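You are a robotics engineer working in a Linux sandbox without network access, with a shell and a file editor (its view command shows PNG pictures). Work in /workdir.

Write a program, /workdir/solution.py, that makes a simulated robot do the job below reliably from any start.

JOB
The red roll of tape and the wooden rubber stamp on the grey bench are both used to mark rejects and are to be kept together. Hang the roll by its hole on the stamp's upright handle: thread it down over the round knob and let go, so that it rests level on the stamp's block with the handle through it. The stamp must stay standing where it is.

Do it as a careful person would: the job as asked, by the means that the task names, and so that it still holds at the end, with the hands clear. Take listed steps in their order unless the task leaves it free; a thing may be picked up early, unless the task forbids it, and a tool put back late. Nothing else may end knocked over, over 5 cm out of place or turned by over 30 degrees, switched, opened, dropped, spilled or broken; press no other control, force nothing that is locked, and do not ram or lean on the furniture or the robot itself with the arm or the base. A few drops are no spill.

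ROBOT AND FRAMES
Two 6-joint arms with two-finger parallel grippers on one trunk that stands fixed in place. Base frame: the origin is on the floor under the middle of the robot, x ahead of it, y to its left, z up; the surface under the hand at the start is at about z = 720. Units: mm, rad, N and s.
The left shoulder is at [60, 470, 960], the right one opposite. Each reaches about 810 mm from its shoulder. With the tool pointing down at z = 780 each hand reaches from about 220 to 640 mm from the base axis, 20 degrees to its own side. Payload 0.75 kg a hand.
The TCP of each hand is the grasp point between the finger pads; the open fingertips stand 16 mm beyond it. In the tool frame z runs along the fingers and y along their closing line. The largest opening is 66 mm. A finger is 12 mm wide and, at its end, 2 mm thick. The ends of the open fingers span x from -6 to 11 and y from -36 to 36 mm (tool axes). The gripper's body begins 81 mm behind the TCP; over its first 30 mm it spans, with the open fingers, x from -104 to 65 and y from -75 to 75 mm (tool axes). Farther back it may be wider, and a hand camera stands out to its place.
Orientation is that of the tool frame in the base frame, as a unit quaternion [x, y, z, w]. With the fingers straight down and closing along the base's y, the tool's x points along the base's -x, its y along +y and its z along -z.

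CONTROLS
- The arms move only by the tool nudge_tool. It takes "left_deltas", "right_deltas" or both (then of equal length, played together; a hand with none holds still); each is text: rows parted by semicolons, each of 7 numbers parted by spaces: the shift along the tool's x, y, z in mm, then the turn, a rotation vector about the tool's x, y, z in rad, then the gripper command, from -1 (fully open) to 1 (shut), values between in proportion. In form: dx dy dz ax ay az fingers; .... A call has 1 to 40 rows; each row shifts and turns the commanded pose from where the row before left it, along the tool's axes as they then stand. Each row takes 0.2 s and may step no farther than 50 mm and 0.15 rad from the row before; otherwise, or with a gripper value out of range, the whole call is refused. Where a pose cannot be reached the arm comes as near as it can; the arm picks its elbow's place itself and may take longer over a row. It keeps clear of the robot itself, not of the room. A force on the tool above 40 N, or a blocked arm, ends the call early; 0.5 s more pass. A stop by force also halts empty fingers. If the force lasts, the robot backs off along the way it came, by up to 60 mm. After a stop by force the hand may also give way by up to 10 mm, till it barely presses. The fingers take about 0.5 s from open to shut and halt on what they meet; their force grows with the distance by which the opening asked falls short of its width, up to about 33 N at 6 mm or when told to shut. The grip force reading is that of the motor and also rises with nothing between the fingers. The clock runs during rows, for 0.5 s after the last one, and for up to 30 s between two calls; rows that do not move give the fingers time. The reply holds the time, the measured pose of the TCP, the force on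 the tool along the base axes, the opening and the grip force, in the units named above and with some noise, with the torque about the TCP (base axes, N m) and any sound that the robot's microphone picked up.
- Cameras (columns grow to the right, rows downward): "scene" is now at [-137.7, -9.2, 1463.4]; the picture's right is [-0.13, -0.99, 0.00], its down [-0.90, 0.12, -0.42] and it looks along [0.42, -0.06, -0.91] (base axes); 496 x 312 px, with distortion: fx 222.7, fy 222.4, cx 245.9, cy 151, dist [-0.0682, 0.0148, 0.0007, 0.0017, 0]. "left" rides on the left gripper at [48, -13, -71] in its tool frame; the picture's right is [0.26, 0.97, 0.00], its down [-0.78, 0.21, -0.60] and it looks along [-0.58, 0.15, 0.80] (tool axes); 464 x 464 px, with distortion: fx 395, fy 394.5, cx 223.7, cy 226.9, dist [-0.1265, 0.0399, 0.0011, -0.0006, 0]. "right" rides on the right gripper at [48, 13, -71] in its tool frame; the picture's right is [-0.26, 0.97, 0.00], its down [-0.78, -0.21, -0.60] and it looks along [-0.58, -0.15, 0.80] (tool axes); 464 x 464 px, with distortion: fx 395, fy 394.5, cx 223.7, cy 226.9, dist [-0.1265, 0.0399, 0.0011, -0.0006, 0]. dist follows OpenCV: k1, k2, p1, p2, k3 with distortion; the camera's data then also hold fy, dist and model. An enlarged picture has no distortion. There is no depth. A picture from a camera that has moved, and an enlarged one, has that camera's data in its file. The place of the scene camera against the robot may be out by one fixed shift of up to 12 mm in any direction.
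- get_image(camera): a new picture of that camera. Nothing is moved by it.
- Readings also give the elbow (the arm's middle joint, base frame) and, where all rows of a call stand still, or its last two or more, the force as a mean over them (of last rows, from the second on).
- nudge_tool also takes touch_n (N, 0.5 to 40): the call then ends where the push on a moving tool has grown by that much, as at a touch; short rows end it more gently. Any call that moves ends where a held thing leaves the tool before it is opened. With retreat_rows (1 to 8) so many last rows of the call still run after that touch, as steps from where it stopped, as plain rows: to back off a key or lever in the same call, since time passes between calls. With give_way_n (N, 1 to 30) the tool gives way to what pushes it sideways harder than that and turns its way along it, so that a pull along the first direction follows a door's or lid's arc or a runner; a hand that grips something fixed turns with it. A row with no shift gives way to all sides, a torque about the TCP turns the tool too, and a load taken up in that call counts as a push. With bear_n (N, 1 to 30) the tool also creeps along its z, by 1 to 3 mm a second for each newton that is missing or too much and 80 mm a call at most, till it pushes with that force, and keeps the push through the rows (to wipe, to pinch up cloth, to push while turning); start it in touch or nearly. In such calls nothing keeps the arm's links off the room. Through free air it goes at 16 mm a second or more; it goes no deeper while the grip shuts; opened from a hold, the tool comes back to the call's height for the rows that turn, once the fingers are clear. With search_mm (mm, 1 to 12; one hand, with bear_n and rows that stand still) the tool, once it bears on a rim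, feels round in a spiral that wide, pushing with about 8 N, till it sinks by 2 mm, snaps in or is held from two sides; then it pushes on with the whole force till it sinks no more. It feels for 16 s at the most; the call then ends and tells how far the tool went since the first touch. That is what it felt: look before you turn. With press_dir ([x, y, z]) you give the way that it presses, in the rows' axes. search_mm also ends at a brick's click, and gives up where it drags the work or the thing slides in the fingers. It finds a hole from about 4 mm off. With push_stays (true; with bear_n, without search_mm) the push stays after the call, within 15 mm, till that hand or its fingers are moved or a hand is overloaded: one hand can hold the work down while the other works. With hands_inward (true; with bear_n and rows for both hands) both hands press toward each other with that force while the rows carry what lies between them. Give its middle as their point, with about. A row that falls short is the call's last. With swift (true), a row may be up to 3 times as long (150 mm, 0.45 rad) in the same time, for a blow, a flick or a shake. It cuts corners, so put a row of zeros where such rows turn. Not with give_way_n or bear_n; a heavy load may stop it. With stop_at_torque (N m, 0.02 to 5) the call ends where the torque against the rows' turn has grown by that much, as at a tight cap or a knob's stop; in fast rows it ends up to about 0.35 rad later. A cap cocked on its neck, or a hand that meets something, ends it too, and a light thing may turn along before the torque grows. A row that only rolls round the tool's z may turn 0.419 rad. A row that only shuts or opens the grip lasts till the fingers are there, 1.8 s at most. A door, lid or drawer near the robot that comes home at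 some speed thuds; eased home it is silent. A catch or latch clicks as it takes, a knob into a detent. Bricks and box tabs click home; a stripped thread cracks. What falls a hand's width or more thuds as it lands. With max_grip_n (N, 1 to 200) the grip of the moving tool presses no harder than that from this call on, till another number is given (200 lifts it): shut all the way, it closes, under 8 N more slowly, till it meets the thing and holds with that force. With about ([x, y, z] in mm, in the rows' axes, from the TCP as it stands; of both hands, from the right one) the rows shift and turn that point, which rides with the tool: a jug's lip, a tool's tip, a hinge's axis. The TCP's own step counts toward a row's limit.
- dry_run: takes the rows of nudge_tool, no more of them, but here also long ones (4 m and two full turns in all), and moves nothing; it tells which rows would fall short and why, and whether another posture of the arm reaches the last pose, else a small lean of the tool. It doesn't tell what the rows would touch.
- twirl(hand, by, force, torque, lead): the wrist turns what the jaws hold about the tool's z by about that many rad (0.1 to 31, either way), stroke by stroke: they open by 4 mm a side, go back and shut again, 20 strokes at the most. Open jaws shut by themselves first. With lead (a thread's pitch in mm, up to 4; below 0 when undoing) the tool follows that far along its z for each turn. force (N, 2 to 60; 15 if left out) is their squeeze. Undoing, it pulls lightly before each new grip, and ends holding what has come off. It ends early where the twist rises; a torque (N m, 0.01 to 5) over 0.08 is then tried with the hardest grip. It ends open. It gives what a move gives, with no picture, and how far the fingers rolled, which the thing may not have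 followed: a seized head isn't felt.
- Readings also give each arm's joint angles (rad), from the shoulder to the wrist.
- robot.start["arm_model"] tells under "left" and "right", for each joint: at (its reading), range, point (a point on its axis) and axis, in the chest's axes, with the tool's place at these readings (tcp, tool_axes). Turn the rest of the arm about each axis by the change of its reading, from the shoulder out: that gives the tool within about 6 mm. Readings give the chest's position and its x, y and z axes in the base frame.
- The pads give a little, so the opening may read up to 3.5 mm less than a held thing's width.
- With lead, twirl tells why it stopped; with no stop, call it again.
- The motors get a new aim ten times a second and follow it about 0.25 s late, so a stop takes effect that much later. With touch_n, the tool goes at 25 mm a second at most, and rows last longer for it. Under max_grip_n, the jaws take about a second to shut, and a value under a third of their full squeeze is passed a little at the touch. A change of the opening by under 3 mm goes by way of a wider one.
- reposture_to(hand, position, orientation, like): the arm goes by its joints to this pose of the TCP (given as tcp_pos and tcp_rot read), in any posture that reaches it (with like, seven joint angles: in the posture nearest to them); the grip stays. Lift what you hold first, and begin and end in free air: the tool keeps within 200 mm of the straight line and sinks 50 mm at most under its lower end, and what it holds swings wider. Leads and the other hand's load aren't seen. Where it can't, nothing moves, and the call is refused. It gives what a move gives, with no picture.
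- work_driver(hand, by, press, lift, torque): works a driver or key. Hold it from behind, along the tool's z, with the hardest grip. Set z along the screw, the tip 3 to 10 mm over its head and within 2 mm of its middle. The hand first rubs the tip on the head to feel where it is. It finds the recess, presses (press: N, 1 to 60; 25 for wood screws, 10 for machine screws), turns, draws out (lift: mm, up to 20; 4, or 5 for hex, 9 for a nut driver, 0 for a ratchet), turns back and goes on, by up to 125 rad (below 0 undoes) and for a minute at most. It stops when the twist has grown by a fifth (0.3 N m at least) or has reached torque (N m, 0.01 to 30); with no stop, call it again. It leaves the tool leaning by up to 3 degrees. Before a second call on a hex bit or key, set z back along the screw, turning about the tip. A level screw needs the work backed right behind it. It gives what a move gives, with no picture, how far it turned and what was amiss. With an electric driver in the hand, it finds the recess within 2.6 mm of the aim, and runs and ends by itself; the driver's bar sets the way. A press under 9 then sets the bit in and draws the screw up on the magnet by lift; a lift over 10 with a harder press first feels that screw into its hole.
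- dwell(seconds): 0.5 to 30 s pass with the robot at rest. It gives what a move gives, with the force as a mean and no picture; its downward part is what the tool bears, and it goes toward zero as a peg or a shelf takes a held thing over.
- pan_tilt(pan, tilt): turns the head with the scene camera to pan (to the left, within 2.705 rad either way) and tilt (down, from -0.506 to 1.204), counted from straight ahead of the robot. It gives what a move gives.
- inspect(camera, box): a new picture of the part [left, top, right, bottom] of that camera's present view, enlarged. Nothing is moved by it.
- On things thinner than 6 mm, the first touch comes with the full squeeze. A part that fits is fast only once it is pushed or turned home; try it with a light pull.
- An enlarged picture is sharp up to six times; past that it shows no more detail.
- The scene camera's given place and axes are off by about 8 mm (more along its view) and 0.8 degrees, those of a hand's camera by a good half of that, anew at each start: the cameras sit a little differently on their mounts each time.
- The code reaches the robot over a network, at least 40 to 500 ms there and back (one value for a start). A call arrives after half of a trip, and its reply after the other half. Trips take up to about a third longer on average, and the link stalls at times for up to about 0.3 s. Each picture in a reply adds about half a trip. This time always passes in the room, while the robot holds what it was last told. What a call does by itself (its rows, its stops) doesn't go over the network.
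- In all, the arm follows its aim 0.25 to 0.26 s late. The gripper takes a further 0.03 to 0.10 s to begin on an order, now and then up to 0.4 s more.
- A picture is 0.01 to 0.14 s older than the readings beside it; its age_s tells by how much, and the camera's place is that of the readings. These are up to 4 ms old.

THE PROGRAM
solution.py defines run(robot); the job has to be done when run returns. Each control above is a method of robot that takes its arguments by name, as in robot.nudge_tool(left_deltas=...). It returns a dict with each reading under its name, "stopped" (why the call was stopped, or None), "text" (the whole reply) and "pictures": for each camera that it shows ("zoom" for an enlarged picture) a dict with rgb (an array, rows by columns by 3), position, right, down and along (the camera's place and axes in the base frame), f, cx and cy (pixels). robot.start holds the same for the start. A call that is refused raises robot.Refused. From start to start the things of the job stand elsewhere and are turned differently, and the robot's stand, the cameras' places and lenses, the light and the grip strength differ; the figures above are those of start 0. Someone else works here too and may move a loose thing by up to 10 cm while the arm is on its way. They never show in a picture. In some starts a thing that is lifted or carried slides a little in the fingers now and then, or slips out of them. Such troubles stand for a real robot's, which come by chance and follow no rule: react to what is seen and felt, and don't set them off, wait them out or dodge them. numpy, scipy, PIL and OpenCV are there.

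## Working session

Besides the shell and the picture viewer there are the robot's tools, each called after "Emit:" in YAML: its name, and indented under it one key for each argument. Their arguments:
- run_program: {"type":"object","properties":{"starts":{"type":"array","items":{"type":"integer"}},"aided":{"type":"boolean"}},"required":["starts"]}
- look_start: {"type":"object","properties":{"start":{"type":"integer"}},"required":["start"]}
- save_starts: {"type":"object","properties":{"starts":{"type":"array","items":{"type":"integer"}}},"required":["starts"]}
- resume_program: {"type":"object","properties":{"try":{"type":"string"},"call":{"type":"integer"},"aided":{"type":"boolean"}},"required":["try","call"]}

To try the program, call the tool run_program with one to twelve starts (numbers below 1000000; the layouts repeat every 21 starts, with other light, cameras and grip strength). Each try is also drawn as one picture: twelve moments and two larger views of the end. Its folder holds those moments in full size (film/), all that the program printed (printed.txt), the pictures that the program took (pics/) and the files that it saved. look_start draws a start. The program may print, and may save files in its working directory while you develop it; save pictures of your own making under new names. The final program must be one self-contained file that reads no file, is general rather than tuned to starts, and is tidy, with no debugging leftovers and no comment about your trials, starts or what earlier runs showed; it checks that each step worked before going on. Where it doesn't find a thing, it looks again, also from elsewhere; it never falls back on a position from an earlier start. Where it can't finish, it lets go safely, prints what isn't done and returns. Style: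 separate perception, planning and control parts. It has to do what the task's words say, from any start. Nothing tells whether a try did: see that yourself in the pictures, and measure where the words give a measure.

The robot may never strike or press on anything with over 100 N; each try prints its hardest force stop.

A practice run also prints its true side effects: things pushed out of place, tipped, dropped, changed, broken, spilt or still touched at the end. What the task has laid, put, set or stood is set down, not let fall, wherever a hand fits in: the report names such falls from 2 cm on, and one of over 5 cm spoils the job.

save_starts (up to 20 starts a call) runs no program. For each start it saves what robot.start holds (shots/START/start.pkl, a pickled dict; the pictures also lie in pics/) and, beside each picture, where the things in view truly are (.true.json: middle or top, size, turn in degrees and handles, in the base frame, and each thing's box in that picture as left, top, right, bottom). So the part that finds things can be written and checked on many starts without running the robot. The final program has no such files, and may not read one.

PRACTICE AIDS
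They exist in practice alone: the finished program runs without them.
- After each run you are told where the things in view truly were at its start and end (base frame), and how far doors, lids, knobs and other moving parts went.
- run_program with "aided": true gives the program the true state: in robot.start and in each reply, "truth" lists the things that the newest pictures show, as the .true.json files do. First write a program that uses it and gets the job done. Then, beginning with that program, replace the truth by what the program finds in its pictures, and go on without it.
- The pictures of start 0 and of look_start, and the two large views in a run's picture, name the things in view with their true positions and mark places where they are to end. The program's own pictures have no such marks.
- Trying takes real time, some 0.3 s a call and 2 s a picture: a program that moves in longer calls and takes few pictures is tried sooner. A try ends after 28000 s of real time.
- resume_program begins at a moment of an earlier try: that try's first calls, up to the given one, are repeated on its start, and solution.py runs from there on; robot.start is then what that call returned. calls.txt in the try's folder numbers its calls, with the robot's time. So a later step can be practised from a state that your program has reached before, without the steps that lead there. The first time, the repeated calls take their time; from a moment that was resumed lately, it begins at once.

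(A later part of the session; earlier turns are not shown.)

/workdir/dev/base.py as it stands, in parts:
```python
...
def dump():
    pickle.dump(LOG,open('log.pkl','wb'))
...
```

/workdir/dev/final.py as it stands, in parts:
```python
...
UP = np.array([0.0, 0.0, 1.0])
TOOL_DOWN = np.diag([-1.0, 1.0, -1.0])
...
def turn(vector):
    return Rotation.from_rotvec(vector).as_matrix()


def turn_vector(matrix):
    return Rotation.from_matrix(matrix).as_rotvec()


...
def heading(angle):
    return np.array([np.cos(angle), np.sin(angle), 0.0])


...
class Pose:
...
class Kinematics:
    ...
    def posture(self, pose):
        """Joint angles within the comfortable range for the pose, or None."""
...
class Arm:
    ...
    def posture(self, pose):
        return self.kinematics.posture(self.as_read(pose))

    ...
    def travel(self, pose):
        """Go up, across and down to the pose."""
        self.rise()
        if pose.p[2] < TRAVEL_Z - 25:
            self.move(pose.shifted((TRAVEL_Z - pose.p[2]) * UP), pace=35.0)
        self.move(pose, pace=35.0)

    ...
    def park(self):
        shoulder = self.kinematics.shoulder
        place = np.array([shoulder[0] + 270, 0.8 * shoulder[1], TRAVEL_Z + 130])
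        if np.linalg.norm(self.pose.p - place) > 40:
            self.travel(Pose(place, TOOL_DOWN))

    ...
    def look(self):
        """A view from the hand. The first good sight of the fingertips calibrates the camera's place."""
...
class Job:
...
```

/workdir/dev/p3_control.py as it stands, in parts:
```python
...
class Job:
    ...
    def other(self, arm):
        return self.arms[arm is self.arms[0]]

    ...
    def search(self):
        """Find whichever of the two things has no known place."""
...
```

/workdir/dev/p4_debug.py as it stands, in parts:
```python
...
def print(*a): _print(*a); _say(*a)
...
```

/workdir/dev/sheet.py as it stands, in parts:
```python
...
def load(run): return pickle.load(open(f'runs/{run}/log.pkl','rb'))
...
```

```bash
cd /workdir; cat dev/p3_control.py; cat dev/p4_debug.py
```

```text
# ======================================================================================
# Control
# ======================================================================================

class Setback(Exception):
    """A step did not work; the job goes on from a fresh look."""


class Arm:
    """One arm. Poses are the read ones, with the tool's slant put right by what its camera saw."""
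    # Half of the band in which friction holds each joint against its motor.
    PLAY = np.array([0.001, 0.019, 0.006, 0.0, 0.001, 0.0])

    def __init__(self, robot, side):
        self.robot, self.side = robot, side
        self.kinematics = Kinematics(robot.start, side)
        self.note(robot.start)
        self.aim = self.read  # the commanded pose
        self.bias = np.zeros(6)  # the middle of each joint's band
        self.squeeze = -1.0
        self.level, self.bench_z = np.eye(3), BENCH_Z
        self.mount = self.read.inverse() @ camera_pose(robot.start["pictures"][side])
        self.camera, self.calibrated = self.mount, False
        self.grip = None  # the held roll's frame in the tool's
        self.grip_sound = False

    def note(self, reply):
        self.read = Pose(np.array(reply[self.side + "_tcp_pos"]),
                         Rotation.from_quat(reply[self.side + "_tcp_rot"]).as_matrix())
        self.joints = np.array(reply[self.side + "_joint angles"])[Kinematics.JOINTS]
        self.opening = reply[self.side + "_grip_width"]

    @property
    def pose(self):
        return Pose(self.read.p, self.level @ self.read.R)

    def as_read(self, pose):
        return Pose(pose.p, self.level.T @ pose.R)

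    def posture(self, pose):
        return self.kinematics.posture(self.as_read(pose))

    def angles(self, read_pose, near=None):
        q = self.kinematics.inverse(read_pose, self.joints if near is None else near)
        if q is None:
            raise Setback(f"the {self.side} arm does not reach that far")
        return q

    # -- moving --------------------------------------------------------------------------

    def send(self, aims, rest):
        """Play commanded poses as rows, then so many rows of rest."""
        rows, last = [], self.aim
        for aim in aims:
            shift, twist = aim.p - last.p, turn_vector(last.R.T @ aim.R)
            parts = 1 + int(max(np.linalg.norm(shift) / 45, np.linalg.norm(twist) / 0.145))
            for k in range(parts):
                rows.append(np.r_[(last.R @ turn(twist * k / parts)).T @ shift, twist] / parts)
            last = aim
        rows += [np.zeros(6)] * rest
        for first in range(0, len(rows), 40):
            text = ";".join(" ".join(f"{v:.5f}" for v in (*row, self.squeeze)) for row in rows[first:first + 40])
            reply = self.robot.nudge_tool(**{self.side + "_deltas": text})
            self.note(reply)
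            if reply["stopped"]:
                self.aim = self.read
                raise Setback(f"the {self.side} arm was stopped: {reply['stopped']}")
        self.aim = last

    def move(self, pose, pace=25.0):
        """One straight move of pace mm a row, with each joint led by its friction."""
        goal, start, q = self.as_read(pose), self.read, self.angles(self.read)
        end = self.kinematics.posture(goal)
        end = self.angles(goal) if end is None else end
        lead = self.angles(self.aim) - q
        count = 1 + int(max(np.linalg.norm(goal.p - start.p) / pace, np.abs(end - q).max() / 0.13))
        first, aims, way = q, [], np.zeros(6)
        for share in np.arange(1, count + 1) / count:
            between = first + share * (end - first)
            pose = Pose(start.p + share * (goal.p - start.p), self.kinematics.forward(between)[0].R)
            step = self.angles(pose, between) - q
            way = np.where(np.abs(step) > 0.002 / count, np.sign(step), way)
            q = q + step
            aims.append(self.kinematics.forward(q + np.where(way != 0, self.bias + way * self.PLAY, lead))[0])
        self.send(aims, rest=2)

        reached = self.angles(self.read)
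        lead = self.angles(self.aim) - reached
        slid = (way != 0) & (np.abs(reached - first) > 0.002)
        self.bias = np.where(slid, lead - way * self.PLAY, np.clip(self.bias, lead - self.PLAY, lead + self.PLAY))

    def descend(self, tool_at, heights, look, tolerance):
        """Come down by steps, each of which also makes good what the last left over.

        look() renews the estimates behind tool_at(height). If the tool ends farther off than the
        tolerance along its axes, the last steps are done again, so it never pushes on in contact.
        """
        for steps in (heights, heights[-3:], heights[-3:], heights[-3:]):
            for height in steps:
                self.move(tool_at(height), pace=8.0)
                look()
            if (np.abs(tool_at(heights[-1]).inverse().apply(self.pose.p)) < tolerance).all():
                return
        raise Setback(f"the {self.side} hand does not come to its place")

    def rise(self):
        if self.pose.p[2] < TRAVEL_Z - 25:
            self.move(self.pose.shifted((TRAVEL_Z - self.pose.p[2]) * UP), pace=15.0)

    def travel(self, pose):
        """Go up, across and down to the pose."""
        self.rise()
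        if pose.p[2] < TRAVEL_Z - 25:
            self.move(pose.shifted((TRAVEL_Z - pose.p[2]) * UP), pace=35.0)
        self.move(pose, pace=35.0)

    def withdraw(self):
        """Draw the empty fingers back and up, and open them."""
        start, back = self.pose, unit(UP - self.pose.axis)
        if start.p[2] < TRAVEL_Z - 25:
            for distance in (12, 30, 60):
                self.move(start.shifted(distance * back), pace=6.0)
        self.rise()
        self.set_opening(MAX_OPENING)

    def park(self):
        shoulder = self.kinematics.shoulder
        place = np.array([shoulder[0] + 270, 0.8 * shoulder[1], TRAVEL_Z + 130])
        if np.linalg.norm(self.pose.p - place) > 40:
            self.travel(Pose(place, TOOL_DOWN))

    def set_opening(self, width):
        self.squeeze = float(np.clip(1 - 2 * width / MAX_OPENING, -1, 1))
        self.send([], rest=3)

    # -- seeing --------------------------------------------------------------------------

    def look(self):
        """A view from the hand. The first good sight of the fingertips calibrates the camera's place."""
        picture = self.robot.get_image(camera=self.side)["pictures"][self.side]
        self.read = camera_pose(picture) @ self.mount.inverse()
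        view = View(picture, self.pose @ self.camera)
        if not self.calibrated and self.opening > GRASP_OPENING - 5:
            seen = sight_fingers(view, self.pose, self.opening)
            if seen:
                self.camera, self.calibrated = seen.inverse() @ view.camera, True
                view.camera = self.pose @ self.camera
        if self.calibrated:
            view.hide(FingersShape(self.opening), self.pose)
        return view

    def level_by(self, shape, upright):
        """Take a thing that stands on the bench as plumb line and as gauge of the bench's height."""
        R = turn_onto(upright.axis, UP)
        self.level = R @ self.level
        upright = Pose(self.read.p - R @ self.read.p, R) @ upright
        self.bench_z = upright.p[2] - shape.rest_height
        return upright


class Job:
    ROUNDS = 10

    def __init__(self, robot):
        self.robot = robot
        self.arms = [Arm(robot, "left"), Arm(robot, "right")]
        self.roll = self.stamp = None  # where they were last seen to stand

    @property
    def holder(self):
        return next((arm for arm in self.arms if arm.grip), None)

    def other(self, arm):
        return self.arms[arm is self.arms[0]]

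    # -- finding the things --------------------------------------------------------------

    def scene_view(self):
        """The bench in front of the robot, enlarged from the scene camera."""
        self.robot.pan_tilt(pan=0.0, tilt=1.0)
        picture = self.robot.get_image(camera="scene")["pictures"]["scene"]
        corners = View(picture).project(box_corners((200, 600), (-400, 400), (BENCH_Z,)))
        box = np.clip([corners.min(0), corners.max(0)], 0, picture["rgb"].shape[1::-1])
        return View(self.robot.inspect(camera="scene", box=box.astype(int).ravel().tolist())["pictures"]["zoom"])

    def surveys(self):
        """Views of the bench from one place after another. A held roll stays over the bench."""
        holder = self.holder
        if holder:
            yield self.scene_view()
            holder.travel(Pose(np.r_[self.roll.p[:2], TRAVEL_Z], holder.pose.R))
        else:
            for arm in self.arms:
                arm.park()
        yield self.scene_view()
        for ahead, aside in ((330, 60), (280, 260), (480, 120), (200, 60), (350, -120)):
            for arm in [holder] if holder else self.arms:
                point = np.array([ahead, aside * np.sign(arm.kinematics.shoulder[1]), BENCH_Z])
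                stand = plan_look(arm, point, 380)
                if stand:
                    self.other(arm).park()
                    arm.travel(stand)
                    yield arm.look()

    def search(self):
        """Find whichever of the two things has no known place."""
        for view in self.surveys():
            if not self.holder:
                roll = find(ROLL, view)
                self.roll = self.roll or roll and roll.pose
            stamp = find(STAMP, view)
            self.stamp = self.stamp or stamp and stamp.pose
            if self.roll and self.stamp:
                return
        raise Setback("the roll is not in sight" if self.stamp else "the stamp is not in sight")

    def examine(self, arm, shape, rough, like=None):
        """Bring the arm's camera before a thing and give its pose, or None if it is not about."""
        self.other(arm).park()
        near, far = 185, 330
        distance, seen = near, None
        for _ in range(3):
            stand = plan_look(arm, rough.apply(shape.middle), distance, like)
            if stand is None:
                return None
            arm.travel(stand)
            seen = find(shape, arm.look())
            if seen and seen.whole and apart(seen.pose.p, rough.p) < 50 and distance == near:
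                break
            if seen is None and distance == far:
                return None
            rough, distance = (seen.pose, near) if seen else (rough, far)
        if seen is None:
            return None
        slant = angle_between(turn_onto(seen.pose.axis, UP) @ arm.level @ UP, UP)
        return arm.level_by(shape, seen.pose) if slant < MOST_SLANT and seen.whole else seen.pose

    def check_grip(self, arm):
        """Measure how the roll lies in the fingers now; gives the view."""
        view = arm.look()
        held = track_held(view, arm.pose @ arm.grip)
        if held is None:
            arm.send([], rest=3)
        if arm.opening < 6:
            arm.grip = self.roll = None
            arm.withdraw()
            raise Setback("the roll is not in the fingers")
        if held:
            arm.grip = grip_of(held.pose, arm.pose)
        arm.grip_sound = held is not None and sound(arm.grip)
        return view

    def hung(self, arm):
        """Look at the result."""
        stamp = None
        for distance in (170, 230):
            stand = plan_look(arm, self.stamp.apply(STAMP.middle), distance)
            if stand is None:
                break
            self.other(arm).park()
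            arm.travel(stand)
            view = arm.look()
            stamp = track(STAMP, view, self.stamp, (8, 4, 0.05, 0.1)) or find(STAMP, view)
            roll = track(ROLL, view, self.stamp.shifted(ROLL_HALF_HEIGHT * UP), (10, 10, 0.2, 0.1)) or find(ROLL, view)
            self.roll = roll and roll.pose
            if stamp and roll and hangs_level(roll.pose, stamp.pose):
                return True
        self.stamp = stamp and stamp.pose
        return False

    # -- the steps -----------------------------------------------------------------------

    def pick(self, arm):
        """Pinch the roll's wall and lift it a little."""
        grasp = plan_grasp(arm, self.roll, self.stamp)[1]
        self.roll = self.examine(arm, ROLL, self.roll, grasp and grasp.tool_pose(self.roll))
        if self.roll is None:
            raise Setback("the roll is no longer where it was")
        if apart(self.roll.p, self.stamp.p) < 120:
            seen = find(STAMP, arm.look())
            self.stamp = seen.pose if seen else self.stamp
        grasp = plan_grasp(arm, self.roll, self.stamp)[1]
        if grasp is None:
            raise Setback(f"the {arm.side} hand cannot get at the roll")
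        on_stamp = threaded(self.roll, self.stamp)

        def tool_at(height):
            tool = grasp.tool_pose(self.roll)
            return tool.shifted(-height * tool.axis)

        def watch_roll():
            close = np.linalg.norm(arm.pose.p - tool_at(0).p) < 20
            seen = track(ROLL, arm.look(), self.roll, (2, 1, 0.005, 0.1) if close else (6, 3, 0.01, 0.1))
            if seen is None or np.linalg.norm(seen.pose.p - self.roll.p) > 20:
                self.roll = None
                arm.withdraw()
                raise Setback("the roll has moved")
            if on_stamp:
                self.stamp = self.stamp.shifted(seen.pose.p - self.roll.p)
            self.roll = Pose(seen.pose.p, self.roll.R)

        arm.set_opening(grasp.opening)
        arm.travel(tool_at(70))
        watch_roll()
        arm.descend(tool_at, (45, 26, 12, 0), watch_roll, (3, 3, 2))
        arm.set_opening(0)
        arm.grip = grasp.grip
        free = on_stamp and plan_unthreading(arm, Pose(self.stamp.p, turn_onto(self.stamp.axis, UP) @ self.stamp.R))
        arm.move(free or arm.pose.shifted(20 * UP), pace=6.0)
        self.check_grip(arm)

    def let_go(self, arm, openings):
        self.roll, arm.grip = arm.pose @ arm.grip, None
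        for opening in openings:
            arm.set_opening(opening)
        arm.withdraw()

    def set_down(self, arm, spot):
        """Lay the held roll on the bench there."""
        lying = Pose(np.r_[spot[:2], arm.bench_z + ROLL_HALF_HEIGHT], np.eye(3))
        bearing = plan_set_down(arm, lying, arm.grip, self.stamp)
        if bearing is None:
            raise Setback("the place for the roll is out of reach")
        arm.travel(grasp_pose(lying, bearing, arm.grip).shifted(100 * UP))
        for height in (35, 12, -1):
            self.check_grip(arm)
            arm.move(grasp_pose(lying, bearing, arm.grip).shifted(height * UP), pace=12.0)
        self.let_go(arm, [GRASP_OPENING])

    def relay(self, giver, taker):
        """Bring the roll to a bare spot from which the taker can pick it up."""
        grip = giver.grip or plan_grasp(giver, self.roll, self.stamp)[1].grip
        spots = (plan_spot(view, giver, grip, taker, self.roll, self.stamp) for view in self.surveys())
        spot = next(filter(None, spots), None)
        if spot is None:
            raise Setback("there is no bare spot for the roll")
        if not giver.grip:
            self.pick(giver)
        self.set_down(giver, spot.p)

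    def thread(self, arm):
        """Lower the held roll over the knob onto the block, and let go."""
        def plan():
            way = plan_threading(arm, self.stamp, arm.grip)[1]
            if way is None or not arm.grip_sound:
                raise Setback("this grip does not do for threading")
            return way

        def tool_at(height):
            return way.roll_pose(self.stamp, height) @ arm.grip.inverse()

        def watch(from_above):
            """From above, the stamp's place is measured; lower down the roll hides too much of it."""
            view = self.check_grip(arm)
            if not arm.grip_sound:
                raise Setback("the roll has slid too far in the fingers")
            seen = from_above and track(STAMP, view, self.stamp, (1.5, 1, 0.005, 0.01))
            if seen:
                self.stamp = Pose(seen.pose.p, self.stamp.R)
            elif not still_there(STAMP, view, self.stamp):
                self.stamp = None
                arm.rise()
                raise Setback("the stamp has moved")

        way = plan()
        self.stamp = self.examine(arm, STAMP, self.stamp, tool_at(0))
        if self.stamp is None:
            raise Setback("the stamp is no longer where it was")
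        if angle_between(self.stamp.axis, UP) > MOST_SLANT:
            raise Setback("the stamp does not stand upright")
        way = plan()
        arm.travel(tool_at(HOVER_HEIGHT + 12))
        arm.descend(tool_at, HOVER_HEIGHT - np.array([0, 12, 24]), lambda: watch(True), (2.5, 2.5, 6))
        arm.descend(tool_at, np.linspace(64, way.seat + 2, 5), lambda: watch(False), (1.6, 2.5, 3))
        self.let_go(arm, [(arm.opening + NARROW_OPENING) / 2, NARROW_OPENING])

    def choose_hanger(self):
        """The arm that is to thread the roll; a relay counts as an extra cost."""
        def cost(arm):
            fetch = (0.0 if arm.grip else RELAY_COST) if self.holder else plan_grasp(arm, self.roll, self.stamp)[0]
            return min(fetch, RELAY_COST) + plan_threading(arm, self.stamp, arm.grip or pinch(arm))[0]

        hanger = cheapest((cost(arm), arm) for arm in self.arms)[1]
        if hanger is None:
            raise Setback("no hand reaches the stamp")
        return hanger

    def attempt(self):
        """One go at the job from the present state; tells whether it is done."""
        for arm in self.arms:
            if arm.grip:
                self.check_grip(arm)
            elif arm.opening < MAX_OPENING - 5:
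                arm.withdraw()
        if not (self.roll and self.stamp):
            self.search()
        hanger = self.choose_hanger()
        if self.holder:
            if self.holder is not hanger or not hanger.grip_sound:
                self.relay(self.holder, hanger)
        elif threaded(self.roll, self.stamp) and self.hung(hanger):
            return True
        elif self.roll and self.stamp:
            direct, by_other = (plan_grasp(arm, self.roll, self.stamp)[0] for arm in (hanger, self.other(hanger)))
            if direct > max(RELAY_COST, by_other):
                self.relay(self.other(hanger), hanger)
        else:
            return False

        if not hanger.grip:
            self.pick(hanger)
        self.thread(hanger)
        return self.hung(hanger)

    def run(self):
        for _ in range(self.ROUNDS):
            try:
                if self.attempt():
                    for arm in self.arms:
                        arm.park()
                    print("Done: the roll rests level on the stamp's block, the handle through it.")
                    return
            except Setback as setback:
                print(f"Setback: {setback}.")
        print("Not done.")


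def run(robot):
    Job(robot).run()


# ---- development only ----
import pickle as _pk, traceback as _tb
np.set_printoptions(precision=1, suppress=True, linewidth=200)
_LOG=[]; _T={}; _N=[0,0]
class _Spy:
    def __init__(s,r): s._r=r; s.start=r.start; s.Refused=r.Refused; _LOG.append(('start',{},r.start)); _note(r.start)
    def __getattr__(s,n):
        f=getattr(s._r,n)
        def g(**k):
            r=f(**k); _LOG.append((n,k,r)); _note(r); _N[0]+=1; _N[1]=r.get('clock',_N[1]); return r
        return g
def _note(r):
    for x in r.get('truth') or []:
        if x['name'].startswith(('roll','rubber')):
            k=x['name'][:2]; _T[k]=x
def _truth():
    if len(_T)<2: return ''
    a,b=_T['ro'],_T['ru']; R=turn(np.radians(b['yaw'])*UP)
    return f"T rel{R.T@(np.array(a['centre'])-b['centre']+[0,0,22])} tilt {a['tilt']} st{b['centre']} {b['tilt']}"
_F=open('dbg.txt','w'); _print=print
def _say(*a): _print(f'[{_N[0]} {_N[1]:.0f}s]',*a,file=_F,flush=True)
def print(*a): _print(*a); _say(*a)
_run=run; _track=track; _find=find; _st=still_there; _sf=sight_fingers; _cg=Job.check_grip; _mv=Arm.move; _hl=hangs_level; _cmp=compare
_last=[None]
def compare(*a):
    _last[0]=_cmp(*a); return _last[0]
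def _s(s): return 'None' if s is None else f'{s.pose.p} ax{np.degrees(s.pose.axis[:2])} m{s.match:.2f} o{s.overlap:.2f} s{s.shown:.2f} sd{s.spread[:3].max():.1f}/{np.degrees(s.spread[3:5].max()):.1f}'
def track(shape,*a):
    _last[0]=None; s=_track(shape,*a); _say('track',shape.name,_s(s),'' if s else _s(_last[0])); return s
def find(shape,*a):
    s=_find(shape,*a); _say('find',shape.name,_s(s)); return s
def sight_fingers(v,t,o):
    s=_sf(v,t,o); _say('fingers',s and t.inverse().apply(s.p)); return s
def hangs_level(r,s):
    _say('RESULT',s.inverse().apply(r.p),np.degrees(angle_between(r.axis,s.axis)).round(1),_truth()); return _hl(r,s)
def still_there(*a):
    r=_st(*a); _say('still',r,round(_last[0].overlap,2)); return r
def _tvec():
    return np.array(_T['ro']['centre'])-_T['ru']['centre']+[0,0,22] if len(_T)==2 else np.full(3,np.nan)
def _c(self,*a,**k):
    v=_cg(self,*a,**k); h=self.holder; r=h.pose@h.grip; rel=''
    if self.stamp and apart(r.p,self.stamp.p)<90:
        o=unit(r.R[:,1]*[1,1,0]); M=np.array([np.cross(o,UP),o,UP]); e=M@(r.p-self.stamp.p)
        rel=f"REL {e} err {e-M@_tvec()} lean {np.degrees(angle_between(r.axis,UP)):.1f} st {_T.get('ru',{}).get('centre')} {_T.get('ru',{}).get('tilt')}"
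    _say('   grip',h.grip.p,np.degrees(h.grip.axis[:2]),'w',h.opening,'Troll',_T.get('ro',{}).get('centre'),_T.get('ro',{}).get('tilt'),rel); return v
def _m(self,pose,*a,**k):
    n=_N[0]; _mv(self,pose,*a,**k); _say('move',self.side,pose.p,'err',self.pose.p-pose.p,'T',[(x['centre'],x['tilt']) for x in _T.values()] if pose.p[2]<815 else '')
Job.check_grip=_c; Arm.move=_m
def run(robot):
    try: _run(_Spy(robot))
    except Exception: print(_tb.format_exc())
    finally: _pk.dump(_LOG,open('log.pkl','wb'))
```

```bash
cd /workdir; cat dev/exp1.py; python3 - <<'E'
import pickle
L=pickle.load(open('runs/011_start3/log.pkl','rb'))
n=0
for i,(name,k,r) in enumerate(L):
    if 'out of reach' in r.get('text',''):
        n+=1
        if n<4:
            print(i,name,[kk for kk in r.keys()]); print(r['text'][:1500]); print()
E
```

```text
import pickle
np.set_printoptions(precision=1, suppress=True, linewidth=200)
def run(robot):
    F=open('dbg.txt','w')
    job=Job(robot); L,R=job.arms; L.park(); R.park()
    stamp=Pose(np.array([367,25,737.+90]),turn(np.radians(157)*UP))
    grip=pinch(R); way=plan_threading(R,stamp,grip)[1]
    tool=lambda h,d=0:(way.roll_pose(stamp,h)@grip.inverse()).shifted(d)
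    def show(tag,goal):
        q=R.angles(R.read); print(tag,'err',R.read.p-goal.p,'lead',(R.angles(R.aim)-q)*1e3,file=F)
    rng=np.random.default_rng(0)
    for pace,rest in ((8,1),(3,1),(3,3)):
        R.travel(tool(95)); print('--- pace',pace,rest,file=F)
        for h in (75,55,40,25,15):
            goal=tool(h); R.glide(goal,pace,rest); show(f'h{h}',goal)
            for k in range(2):
                R.note(robot.dwell(seconds=0.5)); show('    dwell',goal)
    # plain rows, no compensation
    R.travel(tool(95)); R.glide(tool(85),8,3); print('--- plain',file=F)
    for h in (75,65,55,45,35,25,15):
        goal=tool(h); R.send([R.aim.shifted((goal.p-R.read.p)*s) for s in (.33,.67,1)],3); show(f'h{h}',goal)
    R.travel(tool(95)); R.glide(tool(85),8,3); print('--- plain, sideways jogs',file=F)
    for h in (75,65,55,45,35,25,15):
        d=np.r_[rng.uniform(-2,2,2),0]
        goal=tool(h,d); R.send([R.aim.shifted((goal.p-R.read.p)*s) for s in (.33,.67,1)],3); show(f'h{h} {d}',goal)
    print(robot.dry_run(right_deltas='0 0 0 0 0 0 -1')['text'],file=F)
    a=R.aim; R.take_aim_here(); print(R.read.p-a.p,file=F); show('repost',R.aim)
    goal=tool(40); R.glide(goal,8,1); show('after',goal)
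76 nudge_tool ['stopped', 'text', 'clock', 'left_tcp_pos', 'left_tcp_rot', 'left_contact_force', 'left_ft_torque', 'left_grip_width', 'left_finger_force', 'left_joint angles', 'left_elbow', 'left hand out of reach, approached as far as the arm can', 'right_tcp_pos', 'right_tcp_rot', 'right_contact_force', 'right_ft_torque', 'right_grip_width', 'right_finger_force', 'right_joint angles', 'right_elbow', "left joints allow a turn about the tool's z of", 'chest position', 'chest axes', 'head pan, tilt', 'truth', 'pictures']
clock: 116.2
left_tcp_pos: [238.9, 76.6, 753.1]
left_tcp_rot: [-0.407, 0.913, -0.012, -0.03]
left_contact_force: [-6.1, 11.7, 5.1]
left_ft_torque: [-0.22, -0.13, 0.01]
left_grip_width: 32.0
left_finger_force: 0.1
left_joint angles: [1.115, 0.614, 0.0, 1.772, 0.091, 0.737, 1.885]
left_elbow: [154.5, 269.8, 1168.8]
left hand out of reach, approached as far as the arm can: row 2 (row 2: the arm would meet the robot's body; short by 3.0 mm and 0.0 rad)
right_tcp_pos: [327.2, -377.9, 994.0]
right_tcp_rot: [0.004, 1.0, 0.011, 0.007]
right_contact_force: [1.2, 0.4, 0.7]
right_ft_torque: [-0.03, 0.05, -0.05]
right_grip_width: 65.7
right_finger_force: 0.1
right_joint angles: [0.321, -0.236, 0.0, 2.049, 0.016, 1.309, 0.325]
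right_elbow: [46.4, -471.9, 1265.8]
left joints allow a turn about the tool's z of: [1.571, 0.0]
chest position: [0.0, -0.0, 960.1]
chest axes: [[1.0, 0.0, 0.0], [0.0, 1.0, 0.0], [0.0, 0.0, 1.0]]
head pan, tilt: [-0.002, 1.002]

78 nudge_tool ['stopped', 'text', 'clock', 'left_tcp_pos', 'left_tcp_rot', 'left_contact_force', 'left_ft_torque', 'left_grip_width', 'left_finger_force', 'left_joint angles', 'left_elbow', 'left hand out of reach, approached as far as the arm can', 'right_tcp_pos', 'right_tcp_rot', 'right_contact_force', 'right_ft_torque', 'right_grip_width', 'right_finger_force', 'right_joint angles', 'right_elbow', "left joints allow a turn about the tool's z of", 'chest position', 'chest axes', 'head pan, tilt', 'truth', 'pictures']
clock: 117.7
left_tcp_pos: [239.0, 76.5, 752.6]
left_tcp_rot: [-0.407, 0.913, -0.012, -0.03]
left_contact_force: [-5.5, 10.9, 5.7]
left_ft_torque: [-0.03, 0.01, 0.0]
left_grip_width: 32.0
left_finger_force: 0.1
left_joint angles: [1.115, 0.616, 0.0, 1.77, 0.091, 0.737, 1.885]
left_elbow: [158.5, 274.0, 1171.1]
left hand out of reach, approached as far as the arm can: row 1 (row 1: the arm would meet the robot's body; short by 6.0 mm and 0.0 rad)
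right_tcp_pos: [327.2, -377.9, 994.0]
right_tcp_rot: [0.004, 1.0, 0.011, 0.007]
right_contact_force: [0.8, 1.1, -0.6]
right_ft_torque: [-0.07, 0.07, -0.02]
right_grip_width: 65.7
right_finger_force: 0.0
right_joint angles: [0.321, -0.237, 0.0, 2.049, 0.016, 1.309, 0.325]
right_elbow: [46.4, -471.9, 1265.8]
left joints allow a turn about the tool's z of: [1.571, 0.0]
chest position: [0.0, -0.0, 960.1]
chest axes: [[1.0, 0.0, 0.0], [0.0, 1.0, 0.0], [0.0, 0.0, 1.0]]
head pan, tilt: [-0.002, 1.002]

82 nudge_tool ['stopped', 'text', 'clock', 'left_tcp_pos', 'left_tcp_rot', 'left_contact_force', 'left_ft_torque', 'left_grip_width', 'left_finger_force', 'left_joint angles', 'left_elbow', 'left hand out of reach, approached as far as the arm can', 'right_tcp_pos', 'right_tcp_rot', 'right_contact_force', 'right_ft_torque', 'right_grip_width', 'right_finger_force', 'right_joint angles', 'right_elbow', "left joints allow a turn about the tool's z of", 'chest position', 'chest axes', 'head pan, tilt', 'truth', 'pictures']
clock: 121.5
left_tcp_pos: [239.4, 76.6, 760.1]
left_tcp_rot: [-0.406, 0.913, -0.013, -0.028]
left_contact_force: [1.2, -2.8, 5.2]
left_ft_torque: [0.25, 0.22, 0.06]
left_grip_width: 32.0
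left_finger_force: 0.0
left_joint angles: [1.115, 0.597, 0.0, 1.773, 0.087, 0.747, 1.887]
left_elbow: [155.4, 274.6, 1179.8]
left hand out of reach, approached as far as the arm can: row 2 (row 2: the arm would meet the robot's body; short by 6.0 mm and 0.0 rad)
right_tcp_pos: [326.5, -377.9, 994.5]
right_tcp_rot: [0.004, 1.0, 0.009, 0.005]
right_contact_force: [-4.3, -1.7, -1.8]
right_ft_torque: [0.08, -0.01, 0.01]
right_grip_width: 65.7
right_finger_force: 0.1
right_joint angles: [0.323, -0.236, 0.0, 2.047, 0.014, 1.316, 0.326]
right_elbow: [46.4, -471.9, 1265.8]
left joints allow a turn about the tool's z of: [1.92, 0.0]
chest position: [0.0, -0.0, 960.1]
chest axes: [[1.0, 0.0, 0.0], [0.0, 1.0, 0.0], [0.0, 0.0, 1.0]]
head pan, tilt: [-0.002, 1.002]
```

```bash
cd /workdir; python3 - <<'E'
import json,glob
for s in range(21):
    f=sorted(glob.glob(f'shots/{s}/pics/*scene*.true.json'))
    T=json.load(open(f[0]))
    T=T if isinstance(T,list) else T.get('things',T)
    out=[]
    for x in T:
        if x['name'].startswith(('roll','rubber')): out.append((x['name'][:6],x.get('centre'),x.get('yaw')))
    print(s,out, len(T))
print(T)
E
```

```text
0 [('roll o', [341.0, -238.0, 729.0], 152.0), ('rubber', [367.0, 25.0, 759.0], 157.0)] 11
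1 [('roll o', [326.0, -140.0, 729.0], -144.0), ('rubber', [314.0, -1.0, 759.0], -106.0)] 13
2 [('roll o', [373.0, -54.0, 729.0], -115.0), ('rubber', [396.0, 122.0, 759.0], -27.0)] 16
3 [('roll o', [343.0, -173.0, 729.0], -92.0), ('rubber', [357.0, 215.0, 759.0], -57.0)] 12
4 [('roll o', [412.0, -255.0, 729.0], 168.0), ('rubber', [457.0, 82.0, 759.0], -31.0)] 7
5 [('roll o', [237.0, -131.0, 729.0], 17.0), ('rubber', [307.0, 89.0, 759.0], -119.0)] 10
6 [('roll o', [387.0, -22.0, 729.0], -63.0), ('rubber', [288.0, 145.0, 759.0], -73.0)] 16
7 [('roll o', [317.0, -187.0, 729.0], 126.0), ('rubber', [273.0, 80.0, 759.0], 1.0)] 16
8 [('roll o', [248.0, -205.0, 729.0], -162.0), ('rubber', [333.0, 123.0, 759.0], 61.0)] 16
9 [('roll o', [303.0, -152.0, 729.0], -114.0), ('rubber', [404.0, 98.0, 759.0], 49.0)] 11
10 [('roll o', [329.0, -176.0, 729.0], 140.0), ('rubber', [273.0, 81.0, 759.0], -124.0)] 15
11 [('roll o', [316.0, -133.0, 729.0], -179.0), ('rubber', [435.0, 118.0, 759.0], -178.0)] 10
12 [('roll o', [267.0, -228.0, 729.0], -167.0), ('rubber', [330.0, 3.0, 759.0], 143.0)] 16
13 [('roll o', [461.0, -80.0, 729.0], 158.0), ('rubber', [414.0, 83.0, 759.0], 24.0)] 4
14 [('roll o', [337.0, -162.0, 729.0], 35.0), ('rubber', [381.0, -19.0, 759.0], 48.0)] 16
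15 [('roll o', [287.0, -55.0, 729.0], -22.0), ('rubber', [397.0, 187.0, 759.0], 63.0)] 14
16 [('roll o', [334.0, -87.0, 729.0], 16.0), ('rubber', [350.0, 140.0, 759.0], -36.0)] 7
17 [('roll o', [437.0, -169.0, 729.0], -3.0), ('rubber', [359.0, 150.0, 759.0], 114.0)] 13
18 [('roll o', [299.0, -46.0, 729.0], 136.0), ('rubber', [436.0, 6.0, 759.0], -93.0)] 15
19 [('roll o', [369.0, -122.0, 729.0], 40.0), ('rubber', [423.0, 67.0, 759.0], 164.0)] 6
20 [('roll o', [295.0, -200.0, 729.0], -67.0), ('rubber', [416.0, 88.0, 759.0], -73.0)] 15
[{'name': 'roll of marking tape', 'centre': [295.0, -200.0, 729.0], 'size': [80.0, 80.0, 18.0], 'yaw': -67.0, 'tilt': 0, 'foot_top_z': [720.0, 738.0], 'box': [275, 100, 299, 122]}, {'name': 'rubber stamp', 'centre': [416.0, 88.0, 759.0], 'size': [62.0, 32.0, 78.0], 'yaw': -73.0, 'tilt': 0, 'foot_top_z': [720.0, 798.0], 'handles': [[416.0, 88.0, 781.0]], 'box': [196, 77, 214, 97]}, {'name': 'test button', 'centre': [542.0, -340.0, 772.0], 'handles': [[542.0, -340.0, 777.0]], 'moves': 'slides', 'axis': [0.0, 0.0, -1.0], 'now': -0.0, 'shut_open': [0.0, 4.0], 'box': [310, 45, 317, 52]}, {'name': 'small white cup', 'centre': [493.0, 50.0, 759.0], 'size': [72.0, 70.0, 78.0], 'yaw': -90.0, 'tilt': 0, 'foot_top_z': [720.0, 798.0], 'box': [202, 54, 222, 80]}, {'name': 'lid', 'centre': [593.0, 210.0, 930.0], 'size': [32.0, 32.0, 13.0], 'yaw': -70.0, 'tilt': 0, 'foot_top_z': [923.0, 936.0], 'box': [152, 10, 160, 19]}, {'name': 'flash button', 'centre': [542.0, -390.0, 772.0], 'handles': [[542.0, -390.0, 777.0]], 'moves': 'slides', 'axis': [0.0, 0.0, -1.0], 'now': -0.0, 'shut_open': [0.0, 4.0], 'box': [323, 45, 330, 51]}, {'name': 'circuit board', 'centre': [493.0, -170.0, 729.0], 'size': [100.0, 70.0, 19.0], 'yaw': -86.0, 'tilt': 0, 'foot_top_z': [720.0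, 738.0], 'box': [257, 61, 285, 78]}, {'name': 'hex key', 'centre': [568.0, -210.0, 722.0], 'size': [95.0, 36.0, 5.0], 'yaw': -85.0, 'tilt': 0, 'foot_top_z': [720.0, 725.0], 'handles': [[552.0, -202.0, 722.0]], 'box': [267, 50, 289, 61]}, {'name': 'battery pack', 'centre': [533.0, -50.0, 731.0], 'size': [38.0, 70.0, 22.0], 'yaw': -80.0, 'tilt': 0, 'foot_top_z': [720.0, 742.0], 'box': [233, 55, 246, 72]}, {'name': 'water bottle', 'centre': [593.0, 210.0, 826.0], 'size': [64.0, 64.0, 213.0], 'yaw': -70.0, 'tilt': 0, 'foot_top_z': [720.0, 933.0], 'box': [153, 18, 182, 66]}, {'name': 'tester lid', 'centre': [678.0, -420.0, 800.0], 'handles': [[615.0, -420.0, 833.0]], 'moves': 'turns', 'axis': [0.0, 1.0, 0.0], 'pivot': [760.0, -420.0, 799.0], 'now': -0.0, 'shut_open': [0.0, 100.0], 'box': [304, 2, 351, 39]}, {'name': 'tester lid clamp', 'centre': [621.0, -518.0, 817.0], 'handles': [[625.0, -518.0, 823.0]], 'moves': 'turns', 'axis': [0.0, 0.0, 1.0], 'pivot': [625.0, -518.0, 803.0], 'now': 90.0, 'shut_open': [0.0, 90.0], 'box': [352, 14, 360, 30]}, {'name': 'sprung pin bed', 'centre': [680.0, -420.0, 768.0], 'moves': 'slides', 'axis': [0.0, 0.0, -1.0], 'now': -0.0, 'shut_open': [0.0, 1.0], 'box': [315, 20, 334, 28]}, {'name': 'aluminium plate', 'centre': [483.0, 320.0, 721.0], 'size': [80.0, 50.0, 2.0], 'yaw': -96.0, 'tilt': 0, 'foot_top_z': [720.0, 722.0], 'box': [134, 79, 157, 90]}, {'name': 'battery pack', 'centre': [663.0, 15.0, 731.0], 'size': [38.0, 70.0, 22.0], 'yaw': -95.0, 'tilt': 0, 'foot_top_z': [720.0, 742.0], 'box': [216, 33, 226, 49]}]
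```

```bash
cd /workdir; cat > dev/exp2.py <<'E'

import pickle, re
def run(robot):
    F=open('dbg.txt','w'); out=[]
    job=Job(robot); L,R=job.arms; L.park(); R.park()
    def rows(arm,poses):
        last=arm.aim; t=[]
        for p in poses:
            t.append(' '.join(f'{v:.4f}' for v in (*(last.R.T@(p.p-last.p)),*turn_vector(last.R.T@p.R),-1))); last=p
        return ';'.join(t)
    first=True
    for z in (735,775,850):
      for y in (-100,0,75,150,250,350):
        line=[]
        for yaw in np.arange(-5,7)*30:
            Rm=turn(np.radians(yaw)*UP)@TOOL_DOWN
            xs=np.arange(380,0,-10.)
            poses=[Pose(np.array([380,y,900.]),Rm)]+[Pose(np.array([x,y,z]),Rm) for x in xs]
            try: r=robot.dry_run(left_deltas=rows(L,poses))
            except robot.Refused as e: print('refused',e,file=F); continue
            out.append((z,y,yaw,r['text']))
            if first: print(r.keys(),r['text'],file=F); first=False
        F.flush()
    pickle.dump(out,open('out.pkl','wb'))
E
cat dev/final.py dev/exp2.py > solution.py
```

```text
(no output)
```

Emit:
run_program:
  starts: [3]
  aided: true

```text
start 3: the program ran to its end; ended at 60 s after 218 calls; force stops 0; side effects: none; picture: runs/012_start3/film.png
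truly, at the start (base frame, mm): roll of marking tape middle [343.0, -173.0, 729.0], turned -92.0 degrees; rubber stamp middle [357.0, 215.0, 759.0], turned -57.0 degrees; circuit board middle [521.0, -120.0, 729.0], turned -86.0 degrees; test button middle [492.0, -290.0, 772.0], slid to -0.0 (shut 0.0, open 4.0); lid middle [621.0, 260.0, 930.0], turned -70.0 degrees; small white cup middle [521.0, 100.0, 759.0], turned -90.0 degrees; battery pack middle [561.0, 0.0, 731.0], turned -80.0 degrees; flash button middle [492.0, -340.0, 772.0], slid to -0.0 (shut 0.0, open 4.0); hex key middle [596.0, -160.0, 722.0], turned -85.0 degrees; water bottle middle [621.0, 260.0, 826.0], turned -70.0 degrees; aluminium plate middle [511.0, 370.0, 721.0], turned -96.0 degrees; tester lid middle [628.0, -370.0, 800.0], turned to -0.0 degrees (shut 0.0, open 100.0)
truly, at the end (base frame, mm): roll of marking tape middle [343.0, -173.0, 729.0], turned -92.0 degrees; rubber stamp middle [357.0, 215.0, 759.0], turned -57.0 degrees; flash button middle [492.0, -340.0, 772.0], slid to -0.0 (shut 0.0, open 4.0); test button middle [492.0, -290.0, 772.0], slid to -0.0 (shut 0.0, open 4.0); tester lid clamp middle [571.0, -468.0, 817.0], turned to 90.0 degrees (shut 0.0, open 90.0); lid middle [621.0, 260.0, 930.0], turned -70.0 degrees; aluminium plate middle [511.0, 370.0, 721.0], turned -96.0 degrees; tester lid middle [628.0, -370.0, 800.0], turned to -0.0 degrees (shut 0.0, open 100.0); water bottle middle [621.0, 260.0, 826.0], turned -70.0 degrees; sprung pin bed middle [630.0, -370.0, 768.0], slid to -0.0 (shut 0.0, open 1.0); reset button middle [630.0, 495.0, 787.0], slid to -0.0 (shut 0.0, open 4.0); aluminium plate middle [611.0, 390.0, 721.0], turned -82.0 degrees;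 circuit board middle [521.0, -120.0, 729.0], turned -86.0 degrees; small white cup middle [521.0, 100.0, 759.0], turned -90.0 degrees; hex key middle [596.0, -160.0, 722.0], turned -85.0 degrees; main switch middle [550.0, 700.0, 791.0], turned to 0.0 degrees (shut 0.0, open 90.0)
truly, parts that move: test button slides from 0 (shut) to 4 (open) mm: -0 at the start, -0 to -0 on the way, -0 at the end; flash button slides from 0 (shut) to 4 (open) mm: -0 at the start, -0 to -0 on the way, -0 at the end; tester lid turns from 0 (shut) to 100 (open) degrees: -0 at the start, -0 to -0 on the way, -0 at the end; inspect button slides from 0 (shut) to 4 (open) mm: -0 at the start, -0 to -0 on the way, -0 at the end; engrave button slides from 0 (shut) to 4 (open) mm: -0 at the start, -0 to -0 on the way, -0 at the end; reset button slides from 0 (shut) to 4 (open) mm: -0 at the start, -0 to -0 on the way, -0 at the end; main switch turns from 0 (shut) to 90 (open) degrees: 0 at the start, 0 to 0 on the way, 0 at the end; tester lid clamp turns from 0 (shut) to 90 (open) degrees: 90 at the start, 90 to 90 on the way, 90 at the end
```

```bash
cd /workdir; cat runs/012_start3/dbg.txt | head -30; python3 - <<'E'
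import pickle
O=pickle.load(open('runs/012_start3/out.pkl','rb'))
print(len(O))
for o in O[:3]+O[30:32]: print(o[:3],o[3][:700]); print()
E
```

```text
dict_keys(['stopped', 'text', 'left hand would fall short', 'truth', 'pictures']) left hand would fall short: row 1, 2, 3, 4, 5, 6, 7, 8, 9, 10, 11, 12, 13, 14, 15, 18, 19, 20, 21, 22, 23, 24, 25, 26, 27, 28, 29, 30, 31, 32, 33, 34, 35, 36, 37, 38, 39 (row 1: the arm is stretched; short by 77.0 mm and 0.419 rad; no clear posture reaches the last pose from here)
216
(735, -100, np.int64(-150)) left hand would fall short: row 1, 2, 3, 4, 5, 6, 7, 8, 9, 10, 11, 12, 13, 14, 15, 18, 19, 20, 21, 22, 23, 24, 25, 26, 27, 28, 29, 30, 31, 32, 33, 34, 35, 36, 37, 38, 39 (row 1: the arm is stretched; short by 77.0 mm and 0.419 rad; no clear posture reaches the last pose from here)

(735, -100, np.int64(-120)) left hand would fall short: row 1, 2, 3, 4, 5, 6, 7, 8, 9, 10, 11, 12, 13, 14, 15, 16, 17, 18, 19, 20, 21, 22, 23, 24, 25, 26, 27, 28, 29, 30, 31, 32, 33, 34, 35, 36, 37, 38, 39 (row 1: the arm is stretched; short by 76.0 mm and 0.314 rad; no clear posture reaches the last pose from here)

(735, -100, np.int64(-90)) left hand would fall short: row 1, 2, 3, 4, 5, 6, 7, 8, 9, 10, 11, 12, 13, 14, 15, 16, 17, 18, 19, 20, 21, 22, 23, 24, 25, 26, 27, 28, 29, 30, 31, 32, 33, 34, 35, 36, 37, 38, 39 (row 1: the arm is stretched; short by 75.0 mm and 0.244 rad; no clear posture reaches the last pose from here)

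(735, 75, np.int64(30)) left hand would fall short: row 18, 19, 20, 21, 22, 23, 24, 25, 26, 27, 28, 29, 30, 31, 32, 33, 34, 35, 36, 37, 38, 39 (row 18: the arm would meet the robot's body; short by 9.0 mm and 0.0 rad; no clear posture reaches the last pose from here)

(735, 75, np.int64(60)) left hand would fall short: row 16, 17, 18, 19, 20, 21, 22, 23, 24, 25, 26, 27, 28, 29, 30, 31, 32, 33, 34, 35, 36, 37, 38, 39 (row 16: the arm would meet the robot's body; short by 9.0 mm and 0.0 rad; no clear posture reaches the last pose from here)
```

```bash
cd /workdir; python3 - <<'E'
import pickle,re,numpy as np
O=pickle.load(open('runs/012_start3/out.pkl','rb'))
xs=np.r_[380,np.arange(380,0,-10.)]
cur=None
print('yaw      ',*[f'{y:6d}' for y in np.arange(-5,7)*30])
for z,y,yaw,t in O:
    if (z,y)!=cur: print(f'\nz{z} y{y:4d}',end=' '); cur=(z,y)
    m=re.search(r'row ([\d, ]+) \(row (\d+): ([^;]*);',t)
    if not m: print('    ok',end=' '); continue
    rows=[int(v) for v in m.group(1).split(',')]
    # last contiguous block
    k=len(rows)-1
    while k>0 and rows[k-1]==rows[k]-1: k-=1
    tag='B' if 'body' in m.group(3) and k==0 else ('s' if 'stretch' in m.group(3) else '?')
    print(f'{xs[rows[k]-1]:5.0f}{tag}',end=' ')
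print()
print(set(re.search(r'\(row \d+: ([^;]*);',t).group(1) for *_,t in O if 'short' in t))
E
```

```text
yaw         -150   -120    -90    -60    -30      0     30     60     90    120    150    180

z735 y-100   220s   380s   380s   380s   230s   230s   220s   380s   380s   380s   380?   380? 
z735 y   0   220B   240B   240B   240B   230B   230B   220B   240B   240B   360?   380?   380? 
z735 y  75   220B   240B   240B   240B   230B   230B   220B   240B   240B   310?   380?   380? 
z735 y 150   220B   240B   240B   240B   230B   230B   220B   240B   240B   250?   380?   380? 
z735 y 250   260B   240B   240B   240B   230B   230B   220B   240B   240B   240B   380?   380? 
z735 y 350   270B   240B   240B   240B   230B   230B   220B   240B   240B   240B   270B   380? 
z775 y-100   220s   230s   230s   230s   220s   190s   220s   230s   230s   380s   380?   380? 
z775 y   0   220B   230B   230B   230B   220B   190B   220B   230B   230B   360?   380?   380? 
z775 y  75   220B   230B   230B   230B   220B   190B   220B   230B   230B   310?   380?   380? 
z775 y 150   220B   230B   230B   230B   220B   190B   220B   230B   230B   250?   380?   380? 
z775 y 250   220B   230B   230B   230B   220B   200B   220B   230B   230B   230B   380?   380? 
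z775 y 350   220B   230B   230B   230B   220B   200B   220B   230B   230B   230B   260?   380? 
z850 y-100   380s   380s   380s   380s   380s   380s   380s   380s    90s   380s   380?   380? 
z850 y   0     ok     ok     ok     ok     ok     ok     ok     ok    80?   360?   380?   380? 
z850 y  75     ok     ok     ok     ok     ok     ok     ok     ok    80?   310?   380?   380? 
z850 y 150    40B    10B     ok     ok     ok     ok     ok     ok    70?   260?   380?   380? 
z850 y 250    80B    40?    10?    30B    10?    10?    10?    40B    70?   200?   380?   380? 
z850 y 350   170?   170?   130?   130B   150B   160B   170B   180B   130?   160B   280?   380? 
{'the arm is stretched', "the arm would meet the robot's body", 'joint 6 at its end (1 is at the shoulder)'}
```

```bash
cd /workdir; cat > dev/exp2.py <<'E'

import pickle, re
def run(robot):
    out=[]
    job=Job(robot); L,R=job.arms; L.park(); R.park()
    def rows(arm,poses):
        last=arm.aim; t=[]
        for p in poses:
            t.append(' '.join(f'{v:.4f}' for v in (*(last.R.T@(p.p-last.p)),*turn_vector(last.R.T@p.R),-1))); last=p
        return ';'.join(t)
    rng=np.random.default_rng(1)
    while len(out)<500:
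        arm=L if len(out)%3 else R; s=np.sign(arm.kinematics.shoulder[1])
        z=rng.uniform(733,850) if rng.random()<0.5 else rng.uniform(733,750); y=s*rng.uniform(0,260); yaw=rng.uniform(-170,170)
        Rm=turn(heading(rng.uniform(0,7))*rng.uniform(0,0.6))@turn(np.radians(yaw)*UP)@TOOL_DOWN
        if any(arm.posture(Pose(np.array([x,y,z]),Rm)) is None for x in (330,240,150)): continue
        xs=np.arange(330,140,-5.)
        poses=[Pose(np.array([330,y,900.]),Rm)]+[Pose(np.array([x,y,z]),Rm) for x in xs]
        r=robot.dry_run(**{arm.side+'_deltas':rows(arm,poses)})
        out.append((arm.side,z,y,Rm,r['text']))
    pickle.dump(out,open('out.pkl','wb'))
    L.travel(Pose(np.array([380,100,860.]),turn([0,0.7,0])@turn(np.radians(90)*UP)@TOOL_DOWN)); L.look()
E
cat dev/final.py dev/exp2.py > solution.py
```

```text
(no output)
```

Emit:
run_program:
  starts: [13]
  aided: true

```text
start 13: the program ran to its end; ended at 81 s after 504 calls; force stops 0; side effects: none; picture: runs/013_start13/film.png
truly, at the start (base frame, mm): roll of marking tape middle [461.0, -80.0, 729.0], turned 158.0 degrees; rubber stamp middle [414.0, 83.0, 759.0], turned 24.0 degrees; small white cup middle [668.0, 100.0, 759.0], turned -90.0 degrees; test button middle [642.0, -290.0, 772.0], slid to -0.0 (shut 0.0, open 4.0)
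truly, at the end (base frame, mm): roll of marking tape middle [461.0, -80.0, 729.0], turned 158.0 degrees; rubber stamp middle [414.0, 83.0, 759.0], turned 24.0 degrees; small white cup middle [668.0, 100.0, 759.0], turned -90.0 degrees; battery pack middle [708.0, 0.0, 731.0], turned -80.0 degrees; flash button middle [642.0, -340.0, 772.0], slid to -0.0 (shut 0.0, open 4.0); circuit board middle [668.0, -120.0, 729.0], turned -86.0 degrees; test button middle [642.0, -290.0, 772.0], slid to -0.0 (shut 0.0, open 4.0); water bottle middle [768.0, 260.0, 826.0], turned -70.0 degrees; lid middle [768.0, 260.0, 930.0], turned -70.0 degrees; tester lid clamp middle [721.0, -468.0, 817.0], turned to 90.0 degrees (shut 0.0, open 90.0)
truly, parts that move: test button slides from 0 (shut) to 4 (open) mm: -0 at the start, -0 to -0 on the way, -0 at the end; flash button slides from 0 (shut) to 4 (open) mm: -0 at the start, -0 to -0 on the way, -0 at the end; tester lid clamp turns from 0 (shut) to 90 (open) degrees: 90 at the start, 90 to 90 on the way, 90 at the end
```

```bash
cd /workdir; ls runs/013_start13 runs/013_start13/pics; cat > dev/fit_plate.py <<'E'
import pickle,re,numpy as np
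from scipy.optimize import least_squares
O=pickle.load(open('runs/013_start13/out.pkl','rb'))
xs=np.r_[330,np.arange(330,140,-5.)]
D=[];other={}
for side,z,y,R,t in O:
    m=re.search(r'row ([\d, ]+) \(row (\d+): ([^;]*);',t)
    if not m: D.append((side,z,y,R,np.nan)); continue
    if 'body' not in m.group(3): other[m.group(3)]=other.get(m.group(3),0)+1; continue
    D.append((side,z,y,R,xs[int(m.group(2))-1]+2.5))
print(len(D),other)
pickle.dump(D,open('dev/plate.pkl','wb'))
z=np.array([d[1] for d in D]); y=np.array([d[2] for d in D]); R=np.array([d[3] for d in D]); lim=np.array([d[4] for d in D])
print(np.isnan(lim).sum(), np.nanpercentile(lim,[0,5,25,50,75,95,100]))
for a,b in ((733,740),(740,750),(750,770),(770,790),(790,810),(810,830),(830,850)):
    k=(z>=a)&(z<b); print(a,b,k.sum(),np.isnan(lim[k]).sum(),np.nanpercentile(lim[k],[0,25,50,75,100]) if np.isfinite(lim[k]).any() else '')
E
python3 dev/fit_plate.py
```

```text
runs/013_start13:
calls.txt
film
film.png
out.pkl
pics
printed.txt
solution.py

runs/013_start13/pics:
000_left.json
000_left.png
000_right.json
000_right.png
000_scene.json
000_scene.png
519_left.json
519_left.png
445 {'joint 6 at its end (1 is at the shoulder)': 55}
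2 [147.5 197.5 212.5 227.5 242.5 272.5 332.5]
733 740 96 0 [192.5 227.5 237.5 257.5 327.5]
740 750 144 0 [192.5  227.5  237.5  248.75 332.5 ]
750 770 33 0 [197.5 212.5 227.5 247.5 277.5]
770 790 46 0 [187.5 212.5 222.5 232.5 317.5]
790 810 43 0 [192.5 212.5 217.5 227.5 277.5]
810 830 46 0 [182.5 207.5 212.5 217.5 242.5]
830 850 37 2 [147.5 187.5 202.5 212.5 217.5]
```

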